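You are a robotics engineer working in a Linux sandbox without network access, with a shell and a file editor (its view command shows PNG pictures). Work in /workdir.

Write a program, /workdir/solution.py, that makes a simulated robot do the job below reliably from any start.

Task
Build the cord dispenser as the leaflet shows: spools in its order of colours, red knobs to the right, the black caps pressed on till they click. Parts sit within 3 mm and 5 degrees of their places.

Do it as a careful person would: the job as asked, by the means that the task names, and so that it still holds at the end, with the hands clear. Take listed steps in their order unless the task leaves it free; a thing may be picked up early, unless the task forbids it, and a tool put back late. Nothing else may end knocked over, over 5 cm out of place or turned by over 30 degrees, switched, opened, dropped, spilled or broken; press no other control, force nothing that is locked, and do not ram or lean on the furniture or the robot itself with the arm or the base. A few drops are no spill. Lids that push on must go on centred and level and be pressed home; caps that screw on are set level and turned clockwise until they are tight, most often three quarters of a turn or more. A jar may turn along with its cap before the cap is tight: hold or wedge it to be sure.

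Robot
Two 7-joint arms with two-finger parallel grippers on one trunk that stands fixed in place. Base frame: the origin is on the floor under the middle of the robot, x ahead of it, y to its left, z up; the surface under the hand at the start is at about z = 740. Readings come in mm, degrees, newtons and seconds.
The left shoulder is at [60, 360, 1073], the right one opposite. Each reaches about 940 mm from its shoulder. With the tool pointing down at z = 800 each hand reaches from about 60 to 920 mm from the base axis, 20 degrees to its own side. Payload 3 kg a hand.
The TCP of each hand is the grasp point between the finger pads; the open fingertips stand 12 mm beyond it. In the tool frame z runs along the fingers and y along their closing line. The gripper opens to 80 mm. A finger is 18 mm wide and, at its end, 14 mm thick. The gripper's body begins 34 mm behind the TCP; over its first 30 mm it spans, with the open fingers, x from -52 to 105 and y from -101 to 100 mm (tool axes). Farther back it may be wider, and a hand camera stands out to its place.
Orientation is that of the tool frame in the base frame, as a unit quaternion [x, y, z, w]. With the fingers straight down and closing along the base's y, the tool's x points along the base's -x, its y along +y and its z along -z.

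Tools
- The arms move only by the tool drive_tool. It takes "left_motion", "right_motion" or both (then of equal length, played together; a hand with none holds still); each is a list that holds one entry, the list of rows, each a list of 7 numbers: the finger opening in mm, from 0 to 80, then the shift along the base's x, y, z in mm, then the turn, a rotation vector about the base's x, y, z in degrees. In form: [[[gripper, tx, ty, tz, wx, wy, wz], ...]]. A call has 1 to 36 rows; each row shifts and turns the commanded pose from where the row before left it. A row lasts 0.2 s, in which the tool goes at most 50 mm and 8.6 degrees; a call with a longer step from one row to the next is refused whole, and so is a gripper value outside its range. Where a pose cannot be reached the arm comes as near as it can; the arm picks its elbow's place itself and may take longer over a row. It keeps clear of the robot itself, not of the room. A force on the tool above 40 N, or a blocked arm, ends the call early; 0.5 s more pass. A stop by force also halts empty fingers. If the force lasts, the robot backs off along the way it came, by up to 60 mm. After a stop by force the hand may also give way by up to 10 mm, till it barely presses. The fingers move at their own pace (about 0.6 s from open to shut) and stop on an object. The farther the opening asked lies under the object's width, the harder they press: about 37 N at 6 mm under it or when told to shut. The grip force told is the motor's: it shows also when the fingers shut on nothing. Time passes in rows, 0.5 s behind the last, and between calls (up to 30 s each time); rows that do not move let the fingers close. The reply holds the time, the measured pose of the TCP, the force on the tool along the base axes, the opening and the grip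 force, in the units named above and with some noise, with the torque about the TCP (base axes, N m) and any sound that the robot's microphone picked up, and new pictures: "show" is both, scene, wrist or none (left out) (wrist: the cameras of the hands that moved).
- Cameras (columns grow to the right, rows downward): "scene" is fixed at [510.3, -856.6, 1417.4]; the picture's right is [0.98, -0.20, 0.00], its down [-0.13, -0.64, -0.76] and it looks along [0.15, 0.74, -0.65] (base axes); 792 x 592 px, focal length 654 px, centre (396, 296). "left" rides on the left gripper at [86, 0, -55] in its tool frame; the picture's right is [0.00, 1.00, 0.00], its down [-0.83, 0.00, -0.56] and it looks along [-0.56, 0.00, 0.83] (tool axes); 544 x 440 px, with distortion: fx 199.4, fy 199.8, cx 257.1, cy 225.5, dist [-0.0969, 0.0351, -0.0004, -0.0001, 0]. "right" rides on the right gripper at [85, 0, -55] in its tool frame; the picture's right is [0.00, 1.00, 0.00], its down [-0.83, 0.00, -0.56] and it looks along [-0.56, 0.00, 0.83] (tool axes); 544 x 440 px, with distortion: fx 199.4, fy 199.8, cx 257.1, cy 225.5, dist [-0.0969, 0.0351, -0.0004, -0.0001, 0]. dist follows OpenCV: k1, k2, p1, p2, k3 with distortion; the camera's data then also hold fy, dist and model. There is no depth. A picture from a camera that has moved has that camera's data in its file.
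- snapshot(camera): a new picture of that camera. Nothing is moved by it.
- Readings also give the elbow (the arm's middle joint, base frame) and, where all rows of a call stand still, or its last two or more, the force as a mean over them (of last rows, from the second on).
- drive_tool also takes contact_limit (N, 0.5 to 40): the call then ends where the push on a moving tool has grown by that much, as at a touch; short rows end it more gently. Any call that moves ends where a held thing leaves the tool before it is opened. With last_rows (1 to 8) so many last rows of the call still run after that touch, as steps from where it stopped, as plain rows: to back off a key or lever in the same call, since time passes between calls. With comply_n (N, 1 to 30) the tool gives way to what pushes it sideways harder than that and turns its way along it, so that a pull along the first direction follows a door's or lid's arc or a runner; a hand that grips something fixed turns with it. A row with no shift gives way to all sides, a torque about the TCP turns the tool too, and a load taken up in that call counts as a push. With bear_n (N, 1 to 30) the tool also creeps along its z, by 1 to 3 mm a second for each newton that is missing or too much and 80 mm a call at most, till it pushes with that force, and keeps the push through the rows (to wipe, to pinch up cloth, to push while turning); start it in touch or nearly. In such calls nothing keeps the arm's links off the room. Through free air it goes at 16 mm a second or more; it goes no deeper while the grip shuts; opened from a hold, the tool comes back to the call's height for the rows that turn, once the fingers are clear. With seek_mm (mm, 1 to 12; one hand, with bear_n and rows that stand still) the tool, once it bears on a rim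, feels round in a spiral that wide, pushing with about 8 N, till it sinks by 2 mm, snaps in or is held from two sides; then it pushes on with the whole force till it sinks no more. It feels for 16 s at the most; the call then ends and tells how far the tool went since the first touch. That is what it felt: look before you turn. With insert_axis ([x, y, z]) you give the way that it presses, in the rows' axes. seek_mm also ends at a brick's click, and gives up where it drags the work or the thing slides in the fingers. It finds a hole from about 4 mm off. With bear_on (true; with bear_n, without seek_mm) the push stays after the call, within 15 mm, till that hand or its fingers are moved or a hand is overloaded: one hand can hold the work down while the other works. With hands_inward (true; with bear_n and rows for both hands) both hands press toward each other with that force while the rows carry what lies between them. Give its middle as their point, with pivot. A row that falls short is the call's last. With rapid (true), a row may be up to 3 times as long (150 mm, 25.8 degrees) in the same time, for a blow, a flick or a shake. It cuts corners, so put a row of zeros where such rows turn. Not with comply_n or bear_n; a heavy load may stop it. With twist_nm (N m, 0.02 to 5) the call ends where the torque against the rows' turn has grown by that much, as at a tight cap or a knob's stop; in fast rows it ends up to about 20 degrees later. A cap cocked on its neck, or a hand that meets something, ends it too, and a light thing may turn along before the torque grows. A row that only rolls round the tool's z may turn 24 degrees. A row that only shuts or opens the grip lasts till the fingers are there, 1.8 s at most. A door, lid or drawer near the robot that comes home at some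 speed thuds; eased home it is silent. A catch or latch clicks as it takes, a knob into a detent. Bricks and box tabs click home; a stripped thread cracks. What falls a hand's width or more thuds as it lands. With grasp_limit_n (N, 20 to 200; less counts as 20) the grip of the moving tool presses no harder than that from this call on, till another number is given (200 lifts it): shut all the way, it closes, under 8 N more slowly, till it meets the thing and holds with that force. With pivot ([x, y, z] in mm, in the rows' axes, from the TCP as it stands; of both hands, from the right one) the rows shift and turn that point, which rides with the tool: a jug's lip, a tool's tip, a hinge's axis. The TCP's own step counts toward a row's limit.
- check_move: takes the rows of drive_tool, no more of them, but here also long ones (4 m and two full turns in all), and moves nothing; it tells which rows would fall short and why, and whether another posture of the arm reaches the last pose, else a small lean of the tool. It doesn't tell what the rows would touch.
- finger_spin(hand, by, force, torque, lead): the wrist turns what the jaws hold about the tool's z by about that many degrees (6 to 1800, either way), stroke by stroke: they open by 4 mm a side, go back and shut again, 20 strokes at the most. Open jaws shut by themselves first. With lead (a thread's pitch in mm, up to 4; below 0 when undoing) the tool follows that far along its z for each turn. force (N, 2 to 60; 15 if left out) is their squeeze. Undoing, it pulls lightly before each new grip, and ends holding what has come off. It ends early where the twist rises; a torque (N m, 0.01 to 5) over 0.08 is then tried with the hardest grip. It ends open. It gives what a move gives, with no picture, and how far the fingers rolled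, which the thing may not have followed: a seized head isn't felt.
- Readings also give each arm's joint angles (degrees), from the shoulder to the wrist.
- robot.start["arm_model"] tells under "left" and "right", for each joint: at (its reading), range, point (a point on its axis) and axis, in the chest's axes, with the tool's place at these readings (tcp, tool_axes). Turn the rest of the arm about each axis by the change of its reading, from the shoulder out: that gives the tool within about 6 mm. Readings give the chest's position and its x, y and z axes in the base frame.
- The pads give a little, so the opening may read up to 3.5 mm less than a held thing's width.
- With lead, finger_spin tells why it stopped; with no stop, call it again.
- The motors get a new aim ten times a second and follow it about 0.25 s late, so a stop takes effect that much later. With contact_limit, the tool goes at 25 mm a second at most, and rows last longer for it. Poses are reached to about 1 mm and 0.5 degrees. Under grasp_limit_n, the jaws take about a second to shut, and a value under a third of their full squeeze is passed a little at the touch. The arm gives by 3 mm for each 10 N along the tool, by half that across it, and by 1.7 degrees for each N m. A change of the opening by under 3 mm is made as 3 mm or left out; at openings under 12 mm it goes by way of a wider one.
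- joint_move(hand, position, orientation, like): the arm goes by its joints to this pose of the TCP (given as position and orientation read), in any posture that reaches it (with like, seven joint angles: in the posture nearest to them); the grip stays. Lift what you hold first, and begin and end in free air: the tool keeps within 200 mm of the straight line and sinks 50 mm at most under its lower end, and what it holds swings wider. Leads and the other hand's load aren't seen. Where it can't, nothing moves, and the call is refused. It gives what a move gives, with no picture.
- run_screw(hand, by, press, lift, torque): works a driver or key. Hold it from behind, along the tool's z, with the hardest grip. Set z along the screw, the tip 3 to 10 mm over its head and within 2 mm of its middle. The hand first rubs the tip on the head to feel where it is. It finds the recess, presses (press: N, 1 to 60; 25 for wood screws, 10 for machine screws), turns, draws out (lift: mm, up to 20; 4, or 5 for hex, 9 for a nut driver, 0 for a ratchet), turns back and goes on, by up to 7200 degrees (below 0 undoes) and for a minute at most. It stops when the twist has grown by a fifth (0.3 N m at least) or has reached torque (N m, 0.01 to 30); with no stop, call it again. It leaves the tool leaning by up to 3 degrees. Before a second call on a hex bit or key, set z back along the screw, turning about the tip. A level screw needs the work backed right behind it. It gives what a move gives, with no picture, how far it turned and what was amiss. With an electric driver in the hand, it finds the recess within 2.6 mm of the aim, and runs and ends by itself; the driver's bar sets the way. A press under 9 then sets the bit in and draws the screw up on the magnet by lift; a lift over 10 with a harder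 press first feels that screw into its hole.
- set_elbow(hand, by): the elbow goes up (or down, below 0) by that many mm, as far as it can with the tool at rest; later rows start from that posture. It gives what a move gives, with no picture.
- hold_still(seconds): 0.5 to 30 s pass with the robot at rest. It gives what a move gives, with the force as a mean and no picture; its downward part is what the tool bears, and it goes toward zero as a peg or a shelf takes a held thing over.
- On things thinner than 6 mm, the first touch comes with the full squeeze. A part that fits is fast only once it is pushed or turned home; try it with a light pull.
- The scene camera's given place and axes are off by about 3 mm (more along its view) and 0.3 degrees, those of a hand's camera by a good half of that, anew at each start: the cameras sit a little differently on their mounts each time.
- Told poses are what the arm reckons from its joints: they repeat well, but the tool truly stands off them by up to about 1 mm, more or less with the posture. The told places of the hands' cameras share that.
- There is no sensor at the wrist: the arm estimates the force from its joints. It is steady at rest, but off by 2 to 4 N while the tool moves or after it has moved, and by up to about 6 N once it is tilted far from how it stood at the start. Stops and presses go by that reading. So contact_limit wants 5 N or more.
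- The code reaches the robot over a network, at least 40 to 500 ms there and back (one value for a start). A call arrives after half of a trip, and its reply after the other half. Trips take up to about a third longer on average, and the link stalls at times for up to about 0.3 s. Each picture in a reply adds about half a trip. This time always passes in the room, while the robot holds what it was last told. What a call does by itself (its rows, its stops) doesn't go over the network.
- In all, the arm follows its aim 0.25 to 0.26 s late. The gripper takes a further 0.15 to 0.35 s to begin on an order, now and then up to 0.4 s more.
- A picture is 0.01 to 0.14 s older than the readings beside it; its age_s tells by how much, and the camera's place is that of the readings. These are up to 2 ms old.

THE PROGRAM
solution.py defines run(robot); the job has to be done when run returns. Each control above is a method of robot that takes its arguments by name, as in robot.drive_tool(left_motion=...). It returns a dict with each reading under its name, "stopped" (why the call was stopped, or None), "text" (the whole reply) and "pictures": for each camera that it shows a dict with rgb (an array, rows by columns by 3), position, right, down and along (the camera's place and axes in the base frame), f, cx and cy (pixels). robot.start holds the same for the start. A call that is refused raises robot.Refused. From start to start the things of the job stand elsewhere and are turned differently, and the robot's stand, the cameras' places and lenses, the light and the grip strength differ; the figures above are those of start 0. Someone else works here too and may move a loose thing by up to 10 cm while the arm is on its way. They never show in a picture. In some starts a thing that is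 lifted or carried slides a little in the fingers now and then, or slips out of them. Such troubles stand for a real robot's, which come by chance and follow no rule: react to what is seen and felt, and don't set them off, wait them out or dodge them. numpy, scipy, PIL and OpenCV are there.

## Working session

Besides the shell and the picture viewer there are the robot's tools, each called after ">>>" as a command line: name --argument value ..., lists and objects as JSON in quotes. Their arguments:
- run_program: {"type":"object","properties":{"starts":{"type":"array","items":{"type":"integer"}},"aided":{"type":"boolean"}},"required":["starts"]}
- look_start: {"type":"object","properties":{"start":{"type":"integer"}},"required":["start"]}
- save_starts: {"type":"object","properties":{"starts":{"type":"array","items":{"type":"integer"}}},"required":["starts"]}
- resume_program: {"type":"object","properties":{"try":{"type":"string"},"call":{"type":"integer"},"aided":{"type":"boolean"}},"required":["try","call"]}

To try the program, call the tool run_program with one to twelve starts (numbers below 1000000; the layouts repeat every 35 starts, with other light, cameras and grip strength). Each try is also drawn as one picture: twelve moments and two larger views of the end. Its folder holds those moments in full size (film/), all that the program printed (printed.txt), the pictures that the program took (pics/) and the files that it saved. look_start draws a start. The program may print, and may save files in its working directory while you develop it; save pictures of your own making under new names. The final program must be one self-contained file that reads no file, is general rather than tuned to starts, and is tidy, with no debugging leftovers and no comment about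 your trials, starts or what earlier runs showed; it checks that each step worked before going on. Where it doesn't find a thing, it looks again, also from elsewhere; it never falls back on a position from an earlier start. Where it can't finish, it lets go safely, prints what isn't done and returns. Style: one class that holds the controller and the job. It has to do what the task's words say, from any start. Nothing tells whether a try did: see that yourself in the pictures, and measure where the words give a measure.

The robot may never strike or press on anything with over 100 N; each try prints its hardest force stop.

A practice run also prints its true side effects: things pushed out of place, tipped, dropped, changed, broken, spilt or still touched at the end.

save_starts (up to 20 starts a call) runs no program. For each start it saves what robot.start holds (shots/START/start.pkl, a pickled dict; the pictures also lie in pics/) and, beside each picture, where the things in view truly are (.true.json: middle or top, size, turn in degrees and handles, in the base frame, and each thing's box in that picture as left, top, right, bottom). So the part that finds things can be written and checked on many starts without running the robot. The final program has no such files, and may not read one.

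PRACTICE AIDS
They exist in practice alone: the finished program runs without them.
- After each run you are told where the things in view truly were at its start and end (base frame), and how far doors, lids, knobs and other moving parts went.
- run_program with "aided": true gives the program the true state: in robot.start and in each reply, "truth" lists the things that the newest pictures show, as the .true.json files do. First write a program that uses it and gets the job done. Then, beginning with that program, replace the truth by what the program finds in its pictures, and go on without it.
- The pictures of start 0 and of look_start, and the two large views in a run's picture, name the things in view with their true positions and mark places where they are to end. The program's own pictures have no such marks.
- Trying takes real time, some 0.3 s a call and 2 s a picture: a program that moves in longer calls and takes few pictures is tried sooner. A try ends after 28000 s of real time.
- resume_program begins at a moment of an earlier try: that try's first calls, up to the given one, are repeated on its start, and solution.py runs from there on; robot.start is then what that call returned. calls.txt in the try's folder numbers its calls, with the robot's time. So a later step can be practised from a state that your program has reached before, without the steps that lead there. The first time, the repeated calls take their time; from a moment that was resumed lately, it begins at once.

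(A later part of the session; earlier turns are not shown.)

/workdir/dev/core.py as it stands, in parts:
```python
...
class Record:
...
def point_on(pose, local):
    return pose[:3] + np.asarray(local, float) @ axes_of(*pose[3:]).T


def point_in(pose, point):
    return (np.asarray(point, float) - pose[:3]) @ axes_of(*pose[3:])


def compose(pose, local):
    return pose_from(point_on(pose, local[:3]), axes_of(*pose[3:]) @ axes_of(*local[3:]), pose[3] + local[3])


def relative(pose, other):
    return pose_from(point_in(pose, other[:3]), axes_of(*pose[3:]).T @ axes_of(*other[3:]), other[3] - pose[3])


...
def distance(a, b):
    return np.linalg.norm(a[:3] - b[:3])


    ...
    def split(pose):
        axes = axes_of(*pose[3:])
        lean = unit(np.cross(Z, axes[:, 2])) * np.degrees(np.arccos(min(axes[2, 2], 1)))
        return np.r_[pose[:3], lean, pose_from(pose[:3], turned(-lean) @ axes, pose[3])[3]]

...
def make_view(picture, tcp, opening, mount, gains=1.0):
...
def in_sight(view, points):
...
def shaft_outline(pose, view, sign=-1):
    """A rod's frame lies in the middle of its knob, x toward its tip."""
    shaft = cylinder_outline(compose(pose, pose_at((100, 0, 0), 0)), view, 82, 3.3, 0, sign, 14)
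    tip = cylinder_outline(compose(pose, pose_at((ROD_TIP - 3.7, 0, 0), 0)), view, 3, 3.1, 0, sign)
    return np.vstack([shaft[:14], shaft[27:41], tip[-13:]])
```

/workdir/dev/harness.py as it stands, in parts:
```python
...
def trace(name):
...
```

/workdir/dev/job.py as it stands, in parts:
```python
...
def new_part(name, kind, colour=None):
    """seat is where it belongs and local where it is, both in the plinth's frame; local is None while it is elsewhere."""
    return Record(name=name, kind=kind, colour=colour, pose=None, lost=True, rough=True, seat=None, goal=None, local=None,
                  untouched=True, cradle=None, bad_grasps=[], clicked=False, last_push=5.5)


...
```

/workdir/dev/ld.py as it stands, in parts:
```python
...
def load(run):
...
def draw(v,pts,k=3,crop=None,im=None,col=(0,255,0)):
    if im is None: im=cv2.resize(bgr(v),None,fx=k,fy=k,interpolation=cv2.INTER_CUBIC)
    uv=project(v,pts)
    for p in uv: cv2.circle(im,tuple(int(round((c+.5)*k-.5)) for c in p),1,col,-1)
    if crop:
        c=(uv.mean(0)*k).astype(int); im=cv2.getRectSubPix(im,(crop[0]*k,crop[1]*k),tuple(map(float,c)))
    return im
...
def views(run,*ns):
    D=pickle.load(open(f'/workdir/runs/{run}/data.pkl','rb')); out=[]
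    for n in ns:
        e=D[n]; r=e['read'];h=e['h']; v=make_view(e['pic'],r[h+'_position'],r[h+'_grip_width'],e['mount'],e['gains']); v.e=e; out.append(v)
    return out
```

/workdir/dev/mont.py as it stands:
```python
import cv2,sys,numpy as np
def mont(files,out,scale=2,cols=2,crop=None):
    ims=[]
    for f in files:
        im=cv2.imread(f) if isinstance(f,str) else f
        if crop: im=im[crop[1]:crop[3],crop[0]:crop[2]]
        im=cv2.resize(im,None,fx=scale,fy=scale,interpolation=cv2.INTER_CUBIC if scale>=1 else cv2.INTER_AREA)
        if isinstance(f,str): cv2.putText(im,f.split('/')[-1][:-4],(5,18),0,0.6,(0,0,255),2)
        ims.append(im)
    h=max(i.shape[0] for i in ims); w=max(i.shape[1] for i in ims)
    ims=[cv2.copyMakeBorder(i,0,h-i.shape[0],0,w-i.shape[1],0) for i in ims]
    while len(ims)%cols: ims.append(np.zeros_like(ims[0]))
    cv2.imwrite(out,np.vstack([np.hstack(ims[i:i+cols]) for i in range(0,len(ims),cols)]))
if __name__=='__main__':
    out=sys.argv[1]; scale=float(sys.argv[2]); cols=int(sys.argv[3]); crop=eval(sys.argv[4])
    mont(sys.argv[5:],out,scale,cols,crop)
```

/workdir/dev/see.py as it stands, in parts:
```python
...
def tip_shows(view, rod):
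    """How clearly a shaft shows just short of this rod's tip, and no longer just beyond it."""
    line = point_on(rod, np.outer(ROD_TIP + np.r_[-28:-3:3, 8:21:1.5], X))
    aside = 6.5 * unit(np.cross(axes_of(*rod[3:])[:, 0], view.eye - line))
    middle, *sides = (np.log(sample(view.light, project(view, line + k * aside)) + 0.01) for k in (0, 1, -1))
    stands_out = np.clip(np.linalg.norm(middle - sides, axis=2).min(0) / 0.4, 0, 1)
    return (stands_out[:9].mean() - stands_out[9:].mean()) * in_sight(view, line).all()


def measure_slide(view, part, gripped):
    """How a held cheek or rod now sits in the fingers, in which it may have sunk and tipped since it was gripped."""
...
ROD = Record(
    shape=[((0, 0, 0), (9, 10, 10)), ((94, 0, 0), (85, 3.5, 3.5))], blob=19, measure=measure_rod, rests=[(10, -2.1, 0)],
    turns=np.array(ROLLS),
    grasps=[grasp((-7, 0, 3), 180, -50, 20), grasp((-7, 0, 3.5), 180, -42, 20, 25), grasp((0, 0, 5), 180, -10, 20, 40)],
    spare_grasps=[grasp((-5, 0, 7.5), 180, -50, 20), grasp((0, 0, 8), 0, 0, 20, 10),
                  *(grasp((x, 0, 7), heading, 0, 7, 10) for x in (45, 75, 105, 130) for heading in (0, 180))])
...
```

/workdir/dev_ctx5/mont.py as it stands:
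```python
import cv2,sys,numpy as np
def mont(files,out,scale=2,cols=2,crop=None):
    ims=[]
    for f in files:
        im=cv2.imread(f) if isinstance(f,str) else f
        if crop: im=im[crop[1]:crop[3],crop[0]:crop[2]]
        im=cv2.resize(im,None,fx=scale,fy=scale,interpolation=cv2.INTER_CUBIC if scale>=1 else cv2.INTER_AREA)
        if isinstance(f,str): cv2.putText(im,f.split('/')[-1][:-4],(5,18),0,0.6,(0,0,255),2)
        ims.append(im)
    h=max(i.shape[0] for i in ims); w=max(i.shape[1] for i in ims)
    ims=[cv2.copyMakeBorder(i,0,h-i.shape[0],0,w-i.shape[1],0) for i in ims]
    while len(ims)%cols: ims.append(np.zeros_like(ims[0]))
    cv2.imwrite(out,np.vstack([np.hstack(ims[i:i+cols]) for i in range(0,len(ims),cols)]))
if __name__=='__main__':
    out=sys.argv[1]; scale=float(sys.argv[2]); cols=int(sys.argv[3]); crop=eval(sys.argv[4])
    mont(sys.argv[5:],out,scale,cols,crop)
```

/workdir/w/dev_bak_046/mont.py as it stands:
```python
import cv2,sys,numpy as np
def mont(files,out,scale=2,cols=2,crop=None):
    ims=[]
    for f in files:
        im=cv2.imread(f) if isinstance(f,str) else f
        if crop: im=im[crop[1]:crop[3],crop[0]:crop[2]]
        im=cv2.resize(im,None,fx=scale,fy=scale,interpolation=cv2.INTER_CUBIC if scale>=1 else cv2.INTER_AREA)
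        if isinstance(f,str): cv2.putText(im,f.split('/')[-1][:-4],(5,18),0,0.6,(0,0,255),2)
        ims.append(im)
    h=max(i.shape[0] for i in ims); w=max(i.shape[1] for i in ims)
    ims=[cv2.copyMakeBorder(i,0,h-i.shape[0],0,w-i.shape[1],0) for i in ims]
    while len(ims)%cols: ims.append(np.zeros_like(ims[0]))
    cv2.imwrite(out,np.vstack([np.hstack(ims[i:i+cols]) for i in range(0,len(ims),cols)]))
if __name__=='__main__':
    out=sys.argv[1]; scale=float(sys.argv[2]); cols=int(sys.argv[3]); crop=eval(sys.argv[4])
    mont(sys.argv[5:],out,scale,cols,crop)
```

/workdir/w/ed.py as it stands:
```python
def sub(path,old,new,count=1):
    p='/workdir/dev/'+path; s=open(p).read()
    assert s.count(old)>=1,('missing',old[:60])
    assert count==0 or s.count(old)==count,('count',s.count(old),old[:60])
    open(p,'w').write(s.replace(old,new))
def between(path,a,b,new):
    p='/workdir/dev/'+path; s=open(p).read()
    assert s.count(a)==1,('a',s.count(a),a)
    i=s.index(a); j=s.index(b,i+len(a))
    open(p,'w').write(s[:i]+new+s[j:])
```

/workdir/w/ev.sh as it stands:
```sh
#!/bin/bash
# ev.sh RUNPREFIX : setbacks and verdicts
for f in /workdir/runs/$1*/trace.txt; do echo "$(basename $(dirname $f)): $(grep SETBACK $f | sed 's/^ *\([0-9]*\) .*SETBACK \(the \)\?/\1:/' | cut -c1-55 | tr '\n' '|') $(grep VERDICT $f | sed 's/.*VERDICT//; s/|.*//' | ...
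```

>>> run_program --starts '[40,51,52,53,54,55,56,57]' --aided true

```text
start 40: the program ran to its end; ended at 789 s after 304 calls; force stops 0; side effects: none; picture: runs/046_start40/film.png
truly, at the start (base frame, mm): dispenser plinth middle [713.0, -107.0, 757.0], turned -86.0 degrees; dispenser cheek middle [797.0, -319.0, 781.0], turned -93.0 degrees; dispenser cheek middle [792.0, -399.0, 781.0], turned -93.0 degrees; cherry cord spool middle [767.0, 130.0, 765.0], turned 0.0 degrees; tangerine cord spool middle [705.0, 210.0, 765.0], turned 0.0 degrees; canary cord spool middle [829.0, 130.0, 765.0], turned 0.0 degrees; fern cord spool middle [705.0, 130.0, 765.0], turned 0.0 degrees; cobalt cord spool middle [829.0, 210.0, 765.0], turned 0.0 degrees; iris cord spool middle [767.0, 210.0, 765.0], turned 0.0 degrees; spool rod middle [644.0, -351.0, 767.0], turned 177.0 degrees; spool rod middle [699.0, -355.0, 767.0], turned 177.0 degrees; rod cap middle [644.0, 210.0, 761.0], turned 180.0 degrees; rod cap middle [644.0, 130.0, 761.0], turned 180.0 degrees; rod board middle [740.0, -356.0, 753.0], turned -93.0 degrees; spool pack middle [622.0, 425.0, 759.0], turned -95.0 degrees; spool board middle [740.0, 170.0, 749.0], turned -90.0 degrees
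truly, at the end (base frame, mm): dispenser plinth middle [655.0, -64.0, 757.0], turned -91.0 degrees; dispenser cheek middle [653.0, -138.0, 782.0], turned -91.0 degrees; dispenser cheek middle [655.0, 11.0, 782.0], turned -91.0 degrees; cherry cord spool middle [628.0, -17.0, 782.0], turned -1.0 degrees; tangerine cord spool middle [626.0, -64.0, 782.0], turned -1.0 degrees; canary cord spool middle [626.0, -110.0, 782.0], turned -2.0 degrees; fern cord spool middle [684.0, -18.0, 783.0], turned -1.0 degrees; cobalt cord spool middle [682.0, -64.0, 783.0], turned -1.0 degrees; iris cord spool middle [682.0, -111.0, 782.0], turned 180.0 degrees; spool rod middle [626.0, -66.0, 782.0], turned 179.0 degrees; spool rod middle [682.0, -67.0, 782.0], turned 179.0 degrees; rod cap middle [627.0, 27.0, 782.0], turned -1.0 degrees; rod cap middle [683.0, 26.0, 782.0], turned -1.0 degrees; spool pack middle [622.0, 425.0, 759.0], turned -95.0 degrees; calculator middle [350.0, -580.0, 810.0], turned 174.0 degrees; spool pack middle [622.0, 519.0, 759.0], turned -86.0 degrees
The cord dispenser is built.
worst 2.1 far 0  1

start 51: the program ran to its end; ended at 768 s after 305 calls; force stops 1, the hardest at 41 N; side effects: none; picture: runs/046_start51/film.png
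truly, at the start (base frame, mm): dispenser plinth middle [773.0, -61.0, 757.0], turned -97.0 degrees; dispenser cheek middle [833.0, -350.0, 781.0], turned -125.0 degrees; dispenser cheek middle [787.0, -415.0, 781.0], turned -125.0 degrees; cherry cord spool middle [817.0, 130.0, 765.0], turned 0.0 degrees; tangerine cord spool middle [755.0, 210.0, 765.0], turned 0.0 degrees; canary cord spool middle [879.0, 130.0, 765.0], turned 0.0 degrees; fern cord spool middle [755.0, 130.0, 765.0], turned 0.0 degrees; cobalt cord spool middle [879.0, 210.0, 765.0], turned 0.0 degrees; iris cord spool middle [817.0, 210.0, 765.0], turned 0.0 degrees; spool rod middle [687.0, -297.0, 767.0], turned 145.0 degrees; spool rod middle [732.0, -328.0, 767.0], turned 145.0 degrees; rod cap middle [694.0, 210.0, 761.0], turned 180.0 degrees; rod cap middle [694.0, 130.0, 761.0], turned 180.0 degrees; calculator middle [400.0, -580.0, 810.0], turned 174.0 degrees; rod board middle [765.0, -351.0, 753.0], turned -125.0 degrees; spool pack middle [672.0, 425.0, 759.0], turned -95.0 degrees
truly, at the end (base frame, mm): dispenser plinth middle [685.0, -23.0, 757.0], turned -90.0 degrees; dispenser cheek middle [685.0, -97.0, 782.0], turned -90.0 degrees; dispenser cheek middle [686.0, 52.0, 782.0], turned -90.0 degrees; cherry cord spool middle [658.0, 23.0, 782.0], turned 0.0 degrees; tangerine cord spool middle [658.0, -25.0, 782.0], turned 0.0 degrees; canary cord spool middle [656.0, -69.0, 782.0], turned 0.0 degrees; fern cord spool middle [713.0, 22.0, 783.0], turned 0.0 degrees; cobalt cord spool middle [714.0, -24.0, 782.0], turned 0.0 degrees; iris cord spool middle [713.0, -69.0, 782.0], turned 0.0 degrees; spool rod middle [657.0, -27.0, 782.0], turned 180.0 degrees; spool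 rod middle [713.0, -27.0, 782.0], turned 180.0 degrees; rod cap middle [714.0, 66.0, 782.0], turned 180.0 degrees; rod cap middle [658.0, 66.0, 782.0], turned 0.0 degrees; calculator middle [400.0, -580.0, 810.0], turned 174.0 degrees; rubber stamp middle [430.0, -700.0, 839.0], turned -172.0 degrees; spool pack middle [672.0, 425.0, 759.0], turned -95.0 degrees
The cord dispenser is built.
worst 2.3 far 0  0

start 52: the program ran to its end; ended at 772 s after 287 calls; force stops 0; side effects: none; picture: runs/046_start52/film.png
truly, at the start (base frame, mm): dispenser plinth middle [711.0, -98.0, 757.0], turned -77.0 degrees; dispenser cheek middle [775.0, -307.0, 781.0], turned -81.0 degrees; dispenser cheek middle [788.0, -386.0, 781.0], turned -81.0 degrees; cherry cord spool middle [765.0, 125.0, 765.0], turned -3.0 degrees; tangerine cord spool middle [707.0, 208.0, 765.0], turned -3.0 degrees; canary cord spool middle [827.0, 122.0, 765.0], turned -3.0 degrees; fern cord spool middle [703.0, 128.0, 765.0], turned -3.0 degrees; cobalt cord spool middle [831.0, 202.0, 765.0], turned -3.0 degrees; iris cord spool middle [769.0, 205.0, 765.0], turned -3.0 degrees; spool rod middle [633.0, -370.0, 767.0], turned -171.0 degrees; spool rod middle [687.0, -362.0, 767.0], turned -171.0 degrees; rod cap middle [647.0, 211.0, 761.0], turned 177.0 degrees; rod cap middle [643.0, 131.0, 761.0], turned 177.0 degrees; spool board middle [741.0, 167.0, 749.0], turned -93.0 degrees; rod board middle [727.0, -354.0, 753.0], turned -81.0 degrees; spool pack middle [622.0, 425.0, 759.0], turned -95.0 degrees
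truly, at the end (base frame, mm): dispenser plinth middle [660.0, -59.0, 757.0], turned -91.0 degrees; dispenser cheek middle [659.0, -134.0, 782.0], turned -90.0 degrees; dispenser cheek middle [661.0, 15.0, 782.0], turned -91.0 degrees; cherry cord spool middle [632.0, -13.0, 783.0], turned -1.0 degrees; tangerine cord spool middle [632.0, -60.0, 782.0], turned -1.0 degrees; canary cord spool middle [632.0, -106.0, 782.0], turned -2.0 degrees; fern cord spool middle [689.0, -14.0, 782.0], turned -1.0 degrees; cobalt cord spool middle [688.0, -60.0, 783.0], turned 179.0 degrees; iris cord spool middle [688.0, -106.0, 782.0], turned -2.0 degrees; spool rod middle [632.0, -62.0, 782.0], turned 179.0 degrees; spool rod middle [688.0, -63.0, 782.0], turned 179.0 degrees; rod cap middle [633.0, 30.0, 782.0], turned -1.0 degrees; rod cap middle [689.0, 30.0, 782.0], turned -1.0 degrees; spool pack middle [622.0, 425.0, 759.0], turned -95.0 degrees; calculator middle [350.0, -580.0, 810.0], turned 174.0 degrees; spool pack middle [622.0, 519.0, 759.0], turned -86.0 degrees
The cord dispenser is built.
worst 2.0 far 0  0

start 53: the program ran to its end; ended at 806 s after 295 calls; force stops 0; side effects: none; picture: runs/046_start53/film.png
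truly, at the start (base frame, mm): dispenser plinth middle [725.0, -110.0, 757.0], turned -96.0 degrees; dispenser cheek middle [791.0, -354.0, 781.0], turned -89.0 degrees; dispenser cheek middle [792.0, -434.0, 781.0], turned -89.0 degrees; cherry cord spool middle [767.0, 80.0, 765.0], turned 0.0 degrees; tangerine cord spool middle [705.0, 160.0, 765.0], turned 0.0 degrees; canary cord spool middle [829.0, 80.0, 765.0], turned 0.0 degrees; fern cord spool middle [705.0, 80.0, 765.0], turned 0.0 degrees; cobalt cord spool middle [829.0, 160.0, 765.0], turned 0.0 degrees; iris cord spool middle [767.0, 160.0, 765.0], turned 0.0 degrees; spool rod middle [641.0, -396.0, 767.0], turned -179.0 degrees; spool rod middle [696.0, -396.0, 767.0], turned -179.0 degrees; rod cap middle [644.0, 160.0, 761.0], turned 180.0 degrees; rod cap middle [644.0, 80.0, 761.0], turned 180.0 degrees; spool pack middle [622.0, 375.0, 759.0], turned -95.0 degrees; spool pack middle [710.0, 375.0, 759.0], turned -84.0 degrees; spool board middle [740.0, 120.0, 749.0], turned -90.0 degrees
truly, at the end (base frame, mm): dispenser plinth middle [648.0, -70.0, 757.0], turned -90.0 degrees; dispenser cheek middle [647.0, -144.0, 782.0], turned -91.0 degrees; dispenser cheek middle [649.0, 5.0, 782.0], turned -90.0 degrees; cherry cord spool middle [621.0, -23.0, 782.0], turned 0.0 degrees; tangerine cord spool middle [621.0, -69.0, 782.0], turned -1.0 degrees; canary cord spool middle [620.0, -115.0, 783.0], turned 179.0 degrees; fern cord spool middle [677.0, -24.0, 782.0], turned 0.0 degrees; cobalt cord spool middle [676.0, -71.0, 783.0], turned 0.0 degrees; iris cord spool middle [676.0, -116.0, 782.0], turned 0.0 degrees; spool rod middle [620.0, -73.0, 782.0], turned 180.0 degrees; spool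 rod middle [676.0, -73.0, 782.0], turned 180.0 degrees; rod cap middle [677.0, 19.0, 782.0], turned 0.0 degrees; rod cap middle [621.0, 20.0, 782.0], turned 0.0 degrees; spool pack middle [622.0, 469.0, 759.0], turned -86.0 degrees; spool pack middle [622.0, 375.0, 759.0], turned -95.0 degrees; calculator middle [350.0, -630.0, 810.0], turned 174.0 degrees
The cord dispenser is built.
worst 1.8 far 0  0

start 54: the program ran to its end; ended at 836 s after 330 calls; force stops 1, the hardest at 41 N; side effects: none; picture: runs/046_start54/film.png
truly, at the start (base frame, mm): dispenser plinth middle [712.0, -227.0, 757.0], turned -118.0 degrees; dispenser cheek middle [790.0, -461.0, 781.0], turned -88.0 degrees; dispenser cheek middle [793.0, -541.0, 781.0], turned -88.0 degrees; cherry cord spool middle [767.0, -20.0, 765.0], turned 0.0 degrees; tangerine cord spool middle [705.0, 60.0, 765.0], turned 0.0 degrees; canary cord spool middle [829.0, -20.0, 765.0], turned 0.0 degrees; fern cord spool middle [705.0, -20.0, 765.0], turned 0.0 degrees; cobalt cord spool middle [829.0, 60.0, 765.0], turned 0.0 degrees; iris cord spool middle [767.0, 60.0, 765.0], turned 0.0 degrees; spool rod middle [641.0, -508.0, 767.0], turned -178.0 degrees; spool rod middle [696.0, -506.0, 767.0], turned -178.0 degrees; rod cap middle [644.0, 60.0, 761.0], turned 180.0 degrees; rod cap middle [644.0, -20.0, 761.0], turned 180.0 degrees; spool pack middle [622.0, 275.0, 759.0], turned -95.0 degrees; spool board middle [740.0, 20.0, 749.0], turned -90.0 degrees; spool pack middle [710.0, 275.0, 759.0], turned -84.0 degrees
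truly, at the end (base frame, mm): dispenser plinth middle [610.0, -172.0, 757.0], turned -91.0 degrees; dispenser cheek middle [609.0, -247.0, 782.0], turned -91.0 degrees; dispenser cheek middle [610.0, -98.0, 782.0], turned -91.0 degrees; cherry cord spool middle [582.0, -127.0, 783.0], turned -1.0 degrees; tangerine cord spool middle [582.0, -174.0, 782.0], turned -1.0 degrees; canary cord spool middle [581.0, -218.0, 782.0], turned -1.0 degrees; fern cord spool middle [639.0, -128.0, 782.0], turned -1.0 degrees; cobalt cord spool middle [638.0, -174.0, 782.0], turned -1.0 degrees; iris cord spool middle [638.0, -219.0, 782.0], turned -2.0 degrees; spool rod middle [582.0, -176.0, 782.0], turned 180.0 degrees; spool rod middle [638.0, -176.0, 782.0], turned 180.0 degrees; rod cap middle [638.0, -83.0, 782.0], turned 0.0 degrees; rod cap middle [582.0, -83.0, 782.0], turned 0.0 degrees; spool pack middle [622.0, 369.0, 759.0], turned -86.0 degrees; spool pack middle [622.0, 275.0, 759.0], turned -95.0 degrees; spool pack middle [710.0, 369.0, 759.0], turned -92.0 degrees
The cord dispenser is built.
worst 2.5 far 0 tangerine cord spool [ 2.5  0.  -0.3] 0 1

start 55: the program ran to its end; ended at 797 s after 305 calls; force stops 0; side effects: none; picture: runs/046_start55/film.png
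truly, at the start (base frame, mm): dispenser plinth middle [772.0, -98.0, 757.0], turned -68.0 degrees; dispenser cheek middle [824.0, -312.0, 781.0], turned -79.0 degrees; dispenser cheek middle [840.0, -391.0, 781.0], turned -79.0 degrees; cherry cord spool middle [817.0, 130.0, 765.0], turned 0.0 degrees; tangerine cord spool middle [755.0, 210.0, 765.0], turned 0.0 degrees; canary cord spool middle [879.0, 130.0, 765.0], turned 0.0 degrees; fern cord spool middle [755.0, 130.0, 765.0], turned 0.0 degrees; cobalt cord spool middle [879.0, 210.0, 765.0], turned 0.0 degrees; iris cord spool middle [817.0, 210.0, 765.0], turned 0.0 degrees; spool rod middle [685.0, -383.0, 767.0], turned -169.0 degrees; spool rod middle [739.0, -372.0, 767.0], turned -169.0 degrees; rod cap middle [694.0, 210.0, 761.0], turned 180.0 degrees; rod cap middle [694.0, 130.0, 761.0], turned 180.0 degrees; spool board middle [790.0, 170.0, 749.0], turned -90.0 degrees; spool pack middle [672.0, 425.0, 759.0], turned -95.0 degrees; rod board middle [778.0, -363.0, 753.0], turned -79.0 degrees
truly, at the end (base frame, mm): dispenser plinth middle [679.0, -26.0, 757.0], turned -91.0 degrees; dispenser cheek middle [678.0, -100.0, 782.0], turned -91.0 degrees; dispenser cheek middle [680.0, 48.0, 782.0], turned -91.0 degrees; cherry cord spool middle [652.0, 20.0, 783.0], turned -1.0 degrees; tangerine cord spool middle [652.0, -27.0, 782.0], turned -1.0 degrees; canary cord spool middle [651.0, -72.0, 782.0], turned -1.0 degrees; fern cord spool middle [708.0, 19.0, 782.0], turned -1.0 degrees; cobalt cord spool middle [708.0, -27.0, 783.0], turned -1.0 degrees; iris cord spool middle [707.0, -73.0, 782.0], turned 179.0 degrees; spool rod middle [651.0, -29.0, 782.0], turned 179.0 degrees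; spool rod middle [707.0, -30.0, 782.0], turned 179.0 degrees; rod cap middle [652.0, 64.0, 782.0], turned -1.0 degrees; rod cap middle [708.0, 63.0, 782.0], turned -1.0 degrees; calculator middle [400.0, -580.0, 810.0], turned 174.0 degrees; rubber stamp middle [430.0, -700.0, 839.0], turned -172.0 degrees; spool pack middle [672.0, 425.0, 759.0], turned -95.0 degrees
The cord dispenser is built.
worst 1.8 far 0  0

start 56: the program ran to its end; ended at 847 s after 301 calls; force stops 0; side effects: none; picture: runs/046_start56/film.png
truly, at the start (base frame, mm): dispenser plinth middle [704.0, -133.0, 757.0], turned -121.0 degrees; dispenser cheek middle [788.0, -355.0, 781.0], turned -92.0 degrees; dispenser cheek middle [785.0, -435.0, 781.0], turned -92.0 degrees; cherry cord spool middle [767.0, 80.0, 765.0], turned 0.0 degrees; tangerine cord spool middle [705.0, 160.0, 765.0], turned 0.0 degrees; canary cord spool middle [829.0, 80.0, 765.0], turned 0.0 degrees; fern cord spool middle [705.0, 80.0, 765.0], turned 0.0 degrees; cobalt cord spool middle [829.0, 160.0, 765.0], turned 0.0 degrees; iris cord spool middle [767.0, 160.0, 765.0], turned 0.0 degrees; spool rod middle [636.0, -392.0, 767.0], turned 178.0 degrees; spool rod middle [691.0, -393.0, 767.0], turned 178.0 degrees; rod cap middle [644.0, 160.0, 761.0], turned 180.0 degrees; rod cap middle [644.0, 80.0, 761.0], turned 180.0 degrees; spool board middle [740.0, 120.0, 749.0], turned -90.0 degrees; rod board middle [732.0, -394.0, 753.0], turned -92.0 degrees; spool pack middle [622.0, 375.0, 759.0], turned -95.0 degrees
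truly, at the end (base frame, mm): dispenser plinth middle [643.0, -82.0, 757.0], turned -90.0 degrees; dispenser cheek middle [642.0, -157.0, 782.0], turned -90.0 degrees; dispenser cheek middle [643.0, -8.0, 782.0], turned -90.0 degrees; cherry cord spool middle [615.0, -37.0, 782.0], turned 0.0 degrees; tangerine cord spool middle [614.0, -83.0, 783.0], turned 0.0 degrees; canary cord spool middle [614.0, -128.0, 783.0], turned 180.0 degrees; fern cord spool middle [671.0, -37.0, 782.0], turned 0.0 degrees; cobalt cord spool middle [670.0, -83.0, 783.0], turned 0.0 degrees; iris cord spool middle [671.0, -129.0, 782.0], turned -2.0 degrees; spool rod middle [614.0, -86.0, 782.0], turned 180.0 degrees; spool rod middle [670.0, -86.0, 782.0], turned 180.0 degrees; rod cap middle [615.0, 7.0, 782.0], turned 0.0 degrees; rod cap middle [671.0, 7.0, 782.0], turned 180.0 degrees; spool pack middle [622.0, 469.0, 759.0], turned -86.0 degrees; spool pack middle [622.0, 375.0, 759.0], turned -95.0 degrees; calculator middle [350.0, -630.0, 810.0], turned 174.0 degrees
The cord dispenser is built.
worst 1.8 far 0  0

start 57: the program ran to its end; ended at 866 s after 302 calls; force stops 0; side effects: none; picture: runs/046_start57/film.png
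truly, at the start (base frame, mm): dispenser plinth middle [771.0, -68.0, 757.0], turned -71.0 degrees; dispenser cheek middle [845.0, -319.0, 781.0], turned -93.0 degrees; dispenser cheek middle [841.0, -399.0, 781.0], turned -93.0 degrees; cherry cord spool middle [817.0, 130.0, 765.0], turned 0.0 degrees; tangerine cord spool middle [755.0, 210.0, 765.0], turned 0.0 degrees; canary cord spool middle [879.0, 130.0, 765.0], turned 0.0 degrees; fern cord spool middle [755.0, 130.0, 765.0], turned 0.0 degrees; cobalt cord spool middle [879.0, 210.0, 765.0], turned 0.0 degrees; iris cord spool middle [817.0, 210.0, 765.0], turned 0.0 degrees; spool rod middle [692.0, -352.0, 767.0], turned 177.0 degrees; spool rod middle [747.0, -355.0, 767.0], turned 177.0 degrees; rod cap middle [694.0, 210.0, 761.0], turned 180.0 degrees; rod cap middle [694.0, 130.0, 761.0], turned 180.0 degrees; rod board middle [788.0, -356.0, 753.0], turned -93.0 degrees; spool pack middle [672.0, 425.0, 759.0], turned -95.0 degrees; spool board middle [790.0, 170.0, 749.0], turned -90.0 degrees
truly, at the end (base frame, mm): dispenser plinth middle [684.0, -21.0, 757.0], turned -90.0 degrees; dispenser cheek middle [683.0, -96.0, 782.0], turned -90.0 degrees; dispenser cheek middle [685.0, 53.0, 782.0], turned -90.0 degrees; cherry cord spool middle [656.0, 26.0, 782.0], turned 1.0 degrees; tangerine cord spool middle [656.0, -22.0, 783.0], turned -1.0 degrees; canary cord spool middle [656.0, -67.0, 782.0], turned -1.0 degrees; fern cord spool middle [713.0, 24.0, 782.0], turned 0.0 degrees; cobalt cord spool middle [712.0, -21.0, 782.0], turned 0.0 degrees; iris cord spool middle [711.0, -67.0, 783.0], turned -1.0 degrees; spool rod middle [656.0, -25.0, 782.0], turned 179.0 degrees; spool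 rod middle [712.0, -25.0, 782.0], turned 179.0 degrees; rod cap middle [713.0, 68.0, 782.0], turned -1.0 degrees; rod cap middle [657.0, 68.0, 782.0], turned -1.0 degrees; calculator middle [400.0, -580.0, 810.0], turned 174.0 degrees; rubber stamp middle [430.0, -700.0, 839.0], turned -172.0 degrees; spool pack middle [672.0, 425.0, 759.0], turned -95.0 degrees
The cord dispenser is built.
worst 1.8 far 0  0
```

```bash
cd /workdir/w; ./ev.sh 046; for r in 40 51 52 53 54 55 56 57; do echo $r $(grep -c "measure_slide" ../runs/046_start$r/trace.txt) $(grep -A12 "back_plinth" ../runs/046_start$r/trace.txt | grep -c note_slide); done; tail -13 ../runs/046_start54/trace.txt | cut -c1-100; grep -A14 " finish" ../runs/046_start54/trace.txt | cut -c1-330 | head -8
```

```text
046_start40: 137:orange spool slipped out of the fingers|  worst 2.1 far 0  
046_start51:   worst 2.3 far 0  
046_start52:   worst 2.0 far 0  
046_start53:   worst 1.8 far 0  
046_start54: 281:second cap slipped out of the fingers|  worst 2.5 far 0 tangerine cord spool [ 2.5  0.  -0.3] 0 
046_start55:   worst 1.8 far 0  
046_start56:   worst 1.8 far 0  
046_start57:   worst 1.8 far 0  
40 6 2
51 10 4
52 6 2
53 6 2
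54 6 2
55 8 3
56 10 4
57 6 2
 327  835.5 dispenser cheek [1.5 0.3 0.3] 0
 327  835.5 dispenser cheek [-0.5 -1.3  0.3] 0
 327  835.5 fern cord spool [ 1.2  0.2 -0.3] 0
 327  835.5 cobalt cord spool [ 1.5  0.  -0.3] 0
 327  835.5 iris cord spool [ 0.8  0.8 -0.3] 1.0
 327  835.5 cherry cord spool [ 1.2 -0.8  0.7] 0
 327  835.5 tangerine cord spool [ 2.5  0.  -0.3] 0
 327  835.5 canary cord spool [ 0.8 -0.2 -0.3] 0
 327  835.5 spool rod [-0.3  0.1  0.2] 1.0
 327  835.5 spool rod [0.7 0.1 0.2] 1.0
 327  835.5 rod cap [-0.3 -1.6  0.2] 1.0
 327  835.5 rod cap [ 0.7 -1.5  0.2] 1.0
 327  835.5 VERDICT worst 2.5 far 0 tangerine cord spool [ 2.5  0.  -0.3] 0 | ['281:the second cap s
 321  818.4 finish 
 321  818.4  see_plinth left
 324  829.0   = [v101 v102] plinth [ 609.7 -172.2  767.7  -90.7] true-est [ 0.3  0.2 -0.3] red [-44.6 -28.   14.5   0. ] orange [  1.5 -28.   14.5   0. ] yellow [ 45.4 -28.   14.5   0. ] green [-44.9  28.   14.5   0. ] blue [ 1.6 28.  14.5  0. ] purple [45.9 28.  14.5  0. ]
 324  829.0  cheek_error right cheek [v101 v102]
 324  829.0   = [ 0.5 -0.9  0.6 -0.4 -0.2  0. ]
 324  829.0  cheek_error left cheek [v101 v102]
 324  829.0   = [-0.1  0.9  0.5  0.1 -0.1  0. ]
 324  829.0 recover 
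```

```bash
cd /workdir/w; cat > errs.py <<'EOF'
import glob,re,sys,numpy as np
np.set_printoptions(precision=1,suppress=True)
E=[]
for pre in sys.argv[1:]:
  for f in glob.glob(f'/workdir/runs/{pre}*/trace.txt'):
    L=open(f).read().split('\n')
    i=[k for k,l in enumerate(L) if 'VERDICT' in l]
    if not i: continue
    rows=L[i[0]-12:i[0]]
    try: e=np.array([[float(x) for x in re.search(r'\[(.*)\]',l).group(1).split()] for l in rows])
    except Exception: continue
    if np.abs(e).max()<5: E.append(e)
E=np.array(E); print(len(E))
for n,k in zip('cheekR cheekL fern cobalt iris cherry tang canary rodB rodF capB capF'.split(),range(12)):
    print(n,'mean',E[:,k].mean(0),'sd',E[:,k].std(0),'max',np.linalg.norm(E[:,k],axis=1).max().round(1))
EOF
python3 errs.py 043 044 046
```

```text
23
cheekR mean [ 0.9 -0.3  0.3] sd [0.5 0.7 0. ] max 2.0
cheekL mean [-0.9 -0.   0.3] sd [0.5 0.7 0. ] max 2.0
fern mean [0.2 0.5 0. ] sd [0.7 0.6 0.5] max 1.7
cobalt mean [0.8 0.2 0.3] sd [0.7 0.7 0.5] max 2.3
iris mean [ 0.7  0.2 -0.1] sd [0.3 0.6 0.4] max 1.7
cherry mean [-0.1  0.2  0.1] sd [0.8 0.7 0.5] max 1.7
tang mean [1.1 0.1 0. ] sd [0.8 0.7 0.5] max 2.5
canary mean [ 0.5 -0.  -0.1] sd [0.5 0.7 0.4] max 2.0
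rodB mean [-0.3 -0.1  0.2] sd [0.6 0.3 0. ] max 1.8
rodF mean [-0.1 -0.1  0.2] sd [0.6 0.3 0. ] max 1.7
capB mean [-0.2 -0.   0.2] sd [0.6 0.9 0. ] max 2.2
capF mean [-0.  -0.   0.2] sd [0.6 0.8 0. ] max 2.1
```

```bash
cd /workdir/w; cat > q.py <<'EOF'
import glob,re,sys,numpy as np
np.set_printoptions(precision=1,suppress=True,linewidth=200)
A=[]
for f in sorted(glob.glob('/workdir/runs/04[346]*/trace.txt')):
    stage={}; cur='lay'
    for l in open(f):
        if ' set_rod ' in l: cur='rod'+('1' if 'first' in l else '2')
        if ' thread ' in l: cur+='t'
        if ' set_cap ' in l: cur='cap'+('1' if 'first' in l else '2')
        if ' finish' in l: cur='fin'
        if 'plinth [' in l and 'true-est' in l:
            v={c:float(x) for c,x in re.findall(r'(red|orange|yellow|green|blue|purple) \[ *(-?[\d.]+)',l)}
            if len(v)==6: stage.setdefault(cur[:5],[v[c] for c in 'green blue purple red orange yellow'.split()])
    if all(k in stage for k in('lay','rod1','rod2t','cap1','cap2','fin')): A.append([stage[k] for k in('lay','rod1','rod2t','cap1','cap2','fin')])
A=np.array(A); print(A.shape); print(np.median(A,0)); print(A.std(0))
EOF
python3 q.py
```

```text
(23, 6, 6)
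[[-45.6   0.6  46.1 -45.6   1.   46. ]
 [-44.7   1.4  46.9 -45.1   1.5  46.7]
 [-44.7   1.4  46.5 -45.1   1.1  46.3]
 [-45.5   0.6  45.9 -45.6   0.9  45.7]
 [-45.6   0.7  45.8 -45.6   0.8  45.6]
 [-45.5   0.6  45.9 -45.6   0.8  45.7]]
[[0.4 0.6 0.5 0.5 0.7 0.7]
 [0.5 0.6 0.6 0.5 0.7 0.7]
 [0.5 0.6 0.3 0.7 0.8 0.4]
 [0.6 0.6 0.2 0.6 0.8 0.4]
 [0.6 0.6 0.3 0.5 0.8 0.4]
 [0.6 0.6 0.2 0.6 0.8 0.5]]
```

```bash
cd /workdir/w; for r in 51 55 56; do echo == $r; grep -A22 "back_plinth" ../runs/046_start$r/trace.txt | grep "measure_slide\|held-gripped\|thread\|stopped\|contact" | sed 's/  */ /g' | cut -c1-170; done
```

```text
== 51
 178 465.0 measure_slide v62 -> [[ -2.5 -0. -7.2 -179.8 -46.5 0. ] 0.39]
 178 465.0 = held-gripped [0. 0. 0. 0. 0. 0.] true-est [-0.3 0.7 0.4] yaw 179.0 tilt 90
 179 468.3 measure_slide v63 -> [[ -1.8 0.1 -7.3 -179.6 -53.1 0. ] 0.49]
 180 471.4 measure_slide v64 -> [[ -1.7 0.1 -7.3 -179.5 -54.2 0. ] 0.48]
 180 471.4 = held-gripped [0. 0. 0. 0. 0. 0.] true-est [-0.6 0.6 0.3] yaw 179.0 tilt 90
 181 474.8 measure_slide v65 -> [[ -1.9 0.1 -7.3 -179.5 -52.9 0. ] 0.46]
 182 478.0 measure_slide v66 -> [[ -3. -0.1 -7.1 -179.7 -42.2 0. ] 0.37]
 182 478.0 = held-gripped [0. 0. 0. 0. 0. 0.] true-est [-0.5 1. 0.6] yaw 179.0 tilt 90
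 183 481.3 measure_slide v67 -> [[ -2. 0.1 -7.2 -179.6 -52.9 0. ] 0.49]
 183 481.3 thread first rod 295.80
 207 555.6 measure_slide v73 -> [[ -2.5 -0.1 -7.2 -180. -50.1 0. ] 0.67]
 207 555.6 = held-gripped [-0. 0.1 -0. 0. -0. -0. ] true-est [0.3 1. 0.3] yaw 179.0 tilt 90
 208 558.5 measure_slide v74 -> [[ -2.5 0.1 -7.2 -179.6 -50.1 0. ] 0.78]
 208 558.5 thread second rod 295.80
== 55
 189 500.1 measure_slide v62 -> [[ -1.9 0.2 -7.3 -178.2 -52.8 0. ] 0.56]
 189 500.1 = held-gripped [-0.1 -0.2 -0.1 1.1 -2.2 -1.4] true-est [0. 0.3 3.7] yaw -179.0 tilt 90
 190 503.7 measure_slide v63 -> [[ -2. -0.2 -7.3 -178.8 -50.5 0. ] 0.56]
 191 507.0 measure_slide v64 -> [[ -2. 0.1 -7.3 -178.6 -50.5 0. ] 0.87]
 191 507.0 = held-gripped [-0. -0.1 -0. 0.9 -0. -1.1] true-est [-0.2 0.7 0.8] yaw -169.0 tilt 88
 192 510.4 measure_slide v65 -> [[ -2. -0.2 -7.3 -178.9 -50.5 0. ] 0.84]
 192 510.4 thread first rod 295.80
 211 575.9 measure_slide v71 -> [[ -1.4 0.3 -7.5 -179.3 -50. 0. ] 0.84]
 211 575.9 = held-gripped [-0. -0.3 -0. 0.4 -0. -0.5] true-est [ 0.6 -0.3 0.3] yaw 179.0 tilt 90
 212 579.0 measure_slide v72 -> [[ -1.4 0.2 -7.5 -179.7 -50. 0. ] 0.73]
 212 579.0 thread second rod 295.80
== 56
 175 504.0 measure_slide v65 -> [[ -2.3 0.2 -7.1 -180.6 -49.9 0. ] 0.70]
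 175 504.0 = held-gripped [-0. -0.2 -0. -0.4 -0. 0.5] true-est [-0.8 -0.6 -0.1] yaw 178.0 tilt 90
 176 507.6 measure_slide v66 -> [[ -2.3 0.2 -7.1 -180.5 -49.9 0. ] 0.77]
 176 507.6 thread first rod 295.80
 199 584.3 measure_slide v72 -> [[ -2.8 0.1 -6.9 -178.8 -51.6 0. ] 0.62]
 199 584.3 = held-gripped [-0.1 -0.1 0.3 0.8 -1.6 -0.9] true-est [-0.7 -0.7 1.6] yaw 180.0 tilt 90
 200 587.6 measure_slide v73 -> [[ -2.6 -0. -7.1 -179.1 -50.1 0. ] 0.74]
 201 590.6 measure_slide v74 -> [[ -2.6 -0. -7.1 -179.1 -50.1 0. ] 0.52]
 201 590.6 = held-gripped [-0.1 -0.1 0.3 0.8 -1.6 -0.9] true-est [-0.5 0.2 2.4] yaw -173.0 tilt 89
 202 593.9 measure_slide v75 -> [[ -2.6 -0. -7.1 -179.1 -50.1 0. ] 0.73]
 203 596.9 measure_slide v76 -> [[ -2.6 0.1 -7.1 -178.9 -50.1 0. ] 0.64]
 203 596.9 = held-gripped [-0. -0.1 -0. 0.7 -0. -0.9] true-est [-0. -0.8 0.6] yaw -173.0 tilt 89
 204 600.1 measure_slide v77 -> [[ -2.6 0. -7.1 -179.1 -50.1 0. ] 0.75]
 206 603.4 thread second rod 295.80
```

```bash
cd /workdir/w; cat ../dev/ld.py; cat t_rod.py
```

```text
import pickle,sys,glob,time
sys.path.insert(0,'/workdir/dev')
from job import *
from mont import mont
np.set_printoptions(precision=2,suppress=True,linewidth=200)
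def load(run):
    d=pickle.load(open(f'/workdir/runs/{run}/data.pkl','rb')); gains={}; mounts={}
    for e in d:
        if e['h'] not in gains: gains[e['h']]=white_balance(e['pic'])
        mounts[e['h']]=e['mount']
    for e in d:
        r=e['read']; h=e['h']
        e['v']=make_view(e['pic'],r[h+'_position'],r[h+'_grip_width'],mounts[h],e.get('gains',gains[h])); e['truth']=r.get('truth') or []
    return d
def true(d,name):
    out=[]
    for e in d:
        for t in e['truth']:
            if t['name']==name and not any(np.linalg.norm(np.subtract(t['centre'],o[:3]))<3 for o in out): out.append(pose_at(t['centre'],t['yaw']))
    return out
def bgr(v): return np.ascontiguousarray(np.clip(v.rgb[:,:,::-1]*255,0,255).astype(np.uint8))
def draw(v,pts,k=3,crop=None,im=None,col=(0,255,0)):
    if im is None: im=cv2.resize(bgr(v),None,fx=k,fy=k,interpolation=cv2.INTER_CUBIC)
    uv=project(v,pts)
    for p in uv: cv2.circle(im,tuple(int(round((c+.5)*k-.5)) for c in p),1,col,-1)
    if crop:
        c=(uv.mean(0)*k).astype(int); im=cv2.getRectSubPix(im,(crop[0]*k,crop[1]*k),tuple(map(float,c)))
    return im
S18=[f'018_start{s}' for s in (1,2,4,6,7,8,9,10,11,12,13,15)]
def views(run,*ns):
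    D=pickle.load(open(f'/workdir/runs/{run}/data.pkl','rb')); out=[]
    for n in ns:
        e=D[n]; r=e['read'];h=e['h']; v=make_view(e['pic'],r[h+'_position'],r[h+'_grip_width'],e['mount'],e['gains']); v.e=e; out.append(v)
    return out
import sys; sys.path.insert(0,'/workdir/dev')
from ld import *
part=new_part('r',ROD,'red'); E=[]
for run,call,tag,v,g,t in pickle.load(open('/workdir/w/rodviews.pkl','rb')):
    v.blocks=[]; h,sc=measure_slide(v,part,g)
    e=point_in(compose(v.hand,h),t['centre'])-(85,0,0); e0=point_in(compose(v.hand,g),t['centre'])-(85,0,0); E.append(e)
    if abs(e[2])>1.3 or abs(e0[2])>1.5 or sc<0.62 or abs(e[1])>1.2: print(run,call,tag,'est',relative(g,h)[[2,4]],round(sc,2),'err',e,'raw',e0)
print(len(E),np.median(E,0))
```

```bash
cd /workdir/w; cat > q.py <<'EOF'
import sys; sys.path.insert(0,'/workdir/dev')
from ld import *
ims=[]
for run,ns in (('046_start51',(62,63)),('046_start55',(62,63)),('046_start56',(72,73))):
    for v in views(run,*ns):
        g=v.e['load']['gripped']; P=compose(v.hand,g)
        pts=shaft_outline(P,v)[::2,:3]
        im=draw(v,pts,2,crop=(130,190)); ims.append(im)
cv2.imwrite('a.png',np.hstack(ims))
EOF
python3 q.py
```

```text
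(no output)
```

View /workdir/w/a.png

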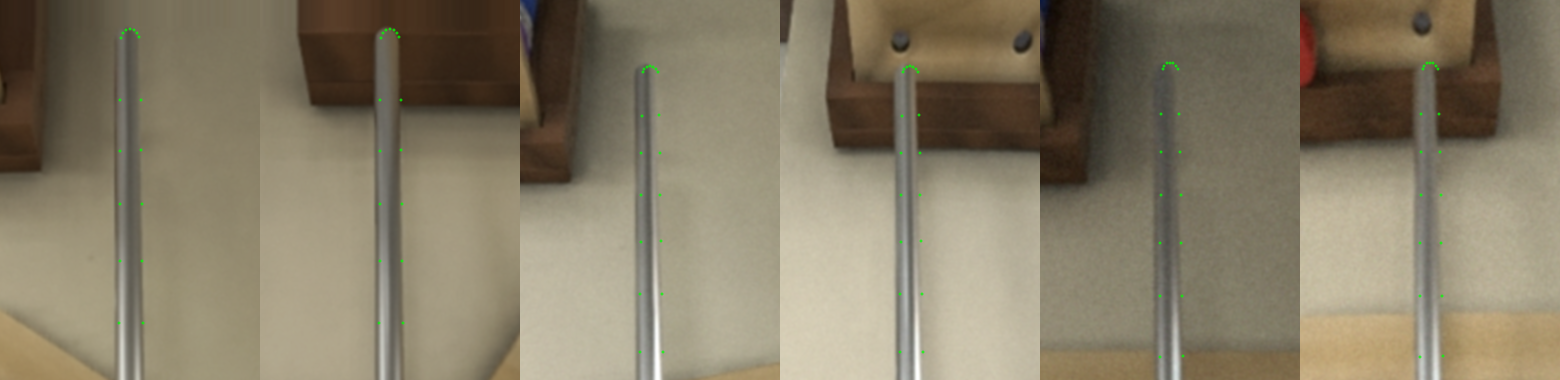

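```bash
cd /workdir/w; cat > t_rod3.py <<'EOF'
import sys,os; sys.path.insert(0,'/workdir/dev')
from ld import *
if not os.path.exists('rodviews3.pkl'):
    out=[]
    for f in sorted(glob.glob('/workdir/runs/04[346]*/data.pkl')):
        run=f.split('/')[3]; D=pickle.load(open(f,'rb'))
        tr=open(f.replace('data.pkl','trace.txt')).read()
        for n,e in enumerate(D):
            if e['load'] and 'rod' in e['load']['name'] and f'measure_slide v{n} ' in tr:
                r=e['read'];h=e['h']; v=make_view(e['pic'],r[h+'_position'],r[h+'_grip_width'],e['mount'],e['gains'])
                g=e['load']['gripped']; c=point_on(compose(v.hand,g),(85,0,0))
                ts=[t for t in r['truth'] if t['name']=='spool rod' and distance(np.array(t['centre']),c)<25]
                if ts: out.append((run,n,v,g,ts[0]))
    pickle.dump(out,open('rodviews3.pkl','wb'))
part=new_part('r',ROD,'red'); E=[]
for run,n,v,g,t in pickle.load(open('rodviews3.pkl','rb')):
    v.blocks=[]; h,sc=measure_slide(v,part,g)
    e=point_in(compose(v.hand,h),t['centre'])-(85,0,0); e0=point_in(compose(v.hand,g),t['centre'])-(85,0,0); E.append(e)
    if abs(e[2])>1.3 or abs(e0[2])>1.5 or sc<0.6: print(run,n,'est',relative(g,h)[[2,4]],round(sc,2),'err',e,'raw',e0)
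print(len(E),np.median(E,0))
EOF
python3 t_rod3.py
cat > e1.py <<'EOF'
from ed import *
sub('see.py','''    return (stands_out[:9].mean() - stands_out[9:].mean()) * in_sight(view, line).all()
''','''    seen = in_sight(view, line)
    return np.sum((stands_out * seen)[:9]) / max(seen[:9].sum(), 5) - np.sum((stands_out * seen)[9:]) / max(seen[9:].sum(), 3)
''')
EOF
python3 e1.py; echo; python3 t_rod3.py
```

```text
043_start45 65 est [-0.72 -6.12] 0.86 err [ 0.04 -0.61  0.13] raw [-0.83 -1.31 -9.66]
043_start47 66 est [ -1.07 -10.48] 0.65 err [-2.24 -0.56 16.27] raw [-1.3  -0.23 -0.12]
043_start47 67 est [ -1.24 -16.19] 0.46 err [-9.65  0.24 41.59] raw [-2.03  0.43 17.69]
043_start47 81 est [-0.28 -2.91] 0.74 err [-2.22 -0.06 -1.11] raw [-2.7  -2.22 -5.59]
044_start38 66 est [-0. -0.] 0.59 err [-0.22  0.17  0.52] raw [-0.22  1.16  0.51]
044_start38 73 est [-0.61 -6.81] 0.92 err [-0.02  0.11  0.25] raw [ -1.03   0.59 -10.43]
044_start40 116 est [-0. -0.] 0.53 err [-0.76 -0.83  0.65] raw [-0.76 -0.49  0.65]
044_start40 121 est [ 0. -0.] 0.35 err [-0.77 -0.19  2.46] raw [-0.77  0.5   2.46]
044_start40 126 est [-0.04 -2.53] 0.92 err [-2.27 -0.72  0.63] raw [-2.46  0.3  -3.05]
044_start46 68 est [-0.19 -4.85] 0.8 err [-0.5  -0.27  0.71] raw [-1.   -0.31 -6.62]
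046_start51 62 est [-0.45 -4.23] 0.39 err [-0.32  0.37  7.12] raw [-0.28  0.67  0.41]
046_start51 63 est [ -1.   -10.81] 0.49 err [-1.4   1.26 17.25] raw [-0.38  1.62  0.25]
046_start51 64 est [ -1.1  -11.97] 0.48 err [-1.91  0.01 19.06] raw [-0.58  0.51  0.32]
046_start51 65 est [ -0.94 -10.67] 0.46 err [-1.42  1.05 16.77] raw [-0.48  1.52  0.06]
046_start51 66 est [-0. -0.] 0.37 err [-0.48  0.49  0.65] raw [-0.48  0.93  0.65]
046_start51 67 est [ -0.79 -10.63] 0.49 err [-1.1   1.39 16.67] raw [-0.18  1.73  0.12]
046_start54 66 est [-0.66 -4.68] 0.85 err [ 0.8  -0.43  0.09] raw [ 0.27 -0.6  -7.57]
046_start54 67 est [-1.15 -4.48] 0.92 err [ 1.04 -0.67  0.82] raw [ 0.56 -0.85 -7.06]
046_start54 76 est [-0. -0.] 0.53 err [ 0.76 -0.42  0.73] raw [0.76 0.19 0.73]
046_start55 62 est [-0.07 -2.24] 0.56 err [0.01 0.35 3.5 ] raw [-0.07  1.86  0.08]
046_start55 63 est [-0.   -0.01] 0.56 err [0.71 0.9  0.49] raw [0.69 2.24 0.47]
046_start56 72 est [ 0.29 -1.58] 0.62 err [-0.67 -0.65  1.6 ] raw [-0.73  0.38 -0.42]
046_start56 74 est [-0. -0.] 0.52 err [-0.55  0.33  0.35] raw [-0.56  1.25  0.34]
80 [-0.04 -0.04  0.33]

043_start45 65 est [-0.72 -6.12] 0.86 err [ 0.04 -0.61  0.13] raw [-0.83 -1.31 -9.66]
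043_start47 66 est [ -1.07 -10.48] 0.65 err [-2.24 -0.56 16.27] raw [-1.3  -0.23 -0.12]
043_start47 67 est [ -1.24 -16.19] 0.46 err [-9.65  0.24 41.59] raw [-2.03  0.43 17.69]
043_start47 81 est [-0.28 -2.91] 0.74 err [-2.22 -0.06 -1.11] raw [-2.7  -2.22 -5.59]
044_start38 66 est [-0. -0.] 0.59 err [-0.22  0.17  0.52] raw [-0.22  1.16  0.51]
044_start38 73 est [-0.61 -6.81] 0.92 err [-0.02  0.11  0.25] raw [ -1.03   0.59 -10.43]
044_start40 116 est [-0. -0.] 0.53 err [-0.76 -0.83  0.65] raw [-0.76 -0.49  0.65]
044_start40 121 est [ 0. -0.] 0.35 err [-0.77 -0.19  2.46] raw [-0.77  0.5   2.46]
044_start40 126 est [-0.04 -2.53] 0.92 err [-2.27 -0.72  0.63] raw [-2.46  0.3  -3.05]
044_start46 68 est [-0.19 -4.85] 0.8 err [-0.5  -0.27  0.71] raw [-1.   -0.31 -6.62]
046_start54 66 est [-0.66 -4.68] 0.85 err [ 0.8  -0.43  0.09] raw [ 0.27 -0.6  -7.57]
046_start54 67 est [-1.15 -4.48] 0.92 err [ 1.04 -0.67  0.82] raw [ 0.56 -0.85 -7.06]
046_start54 76 est [-0. -0.] 0.53 err [ 0.76 -0.42  0.73] raw [0.76 0.19 0.73]
046_start55 62 est [-0.07 -2.24] 0.56 err [0.01 0.35 3.5 ] raw [-0.07  1.86  0.08]
046_start55 63 est [-0.   -0.01] 0.56 err [0.71 0.9  0.49] raw [0.69 2.24 0.47]
046_start56 72 est [ 0.29 -1.58] 0.62 err [-0.67 -0.65  1.6 ] raw [-0.73  0.38 -0.42]
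046_start56 74 est [-0. -0.] 0.52 err [-0.55  0.33  0.35] raw [-0.56  1.25  0.34]
80 [-0.04 -0.04  0.26]
```

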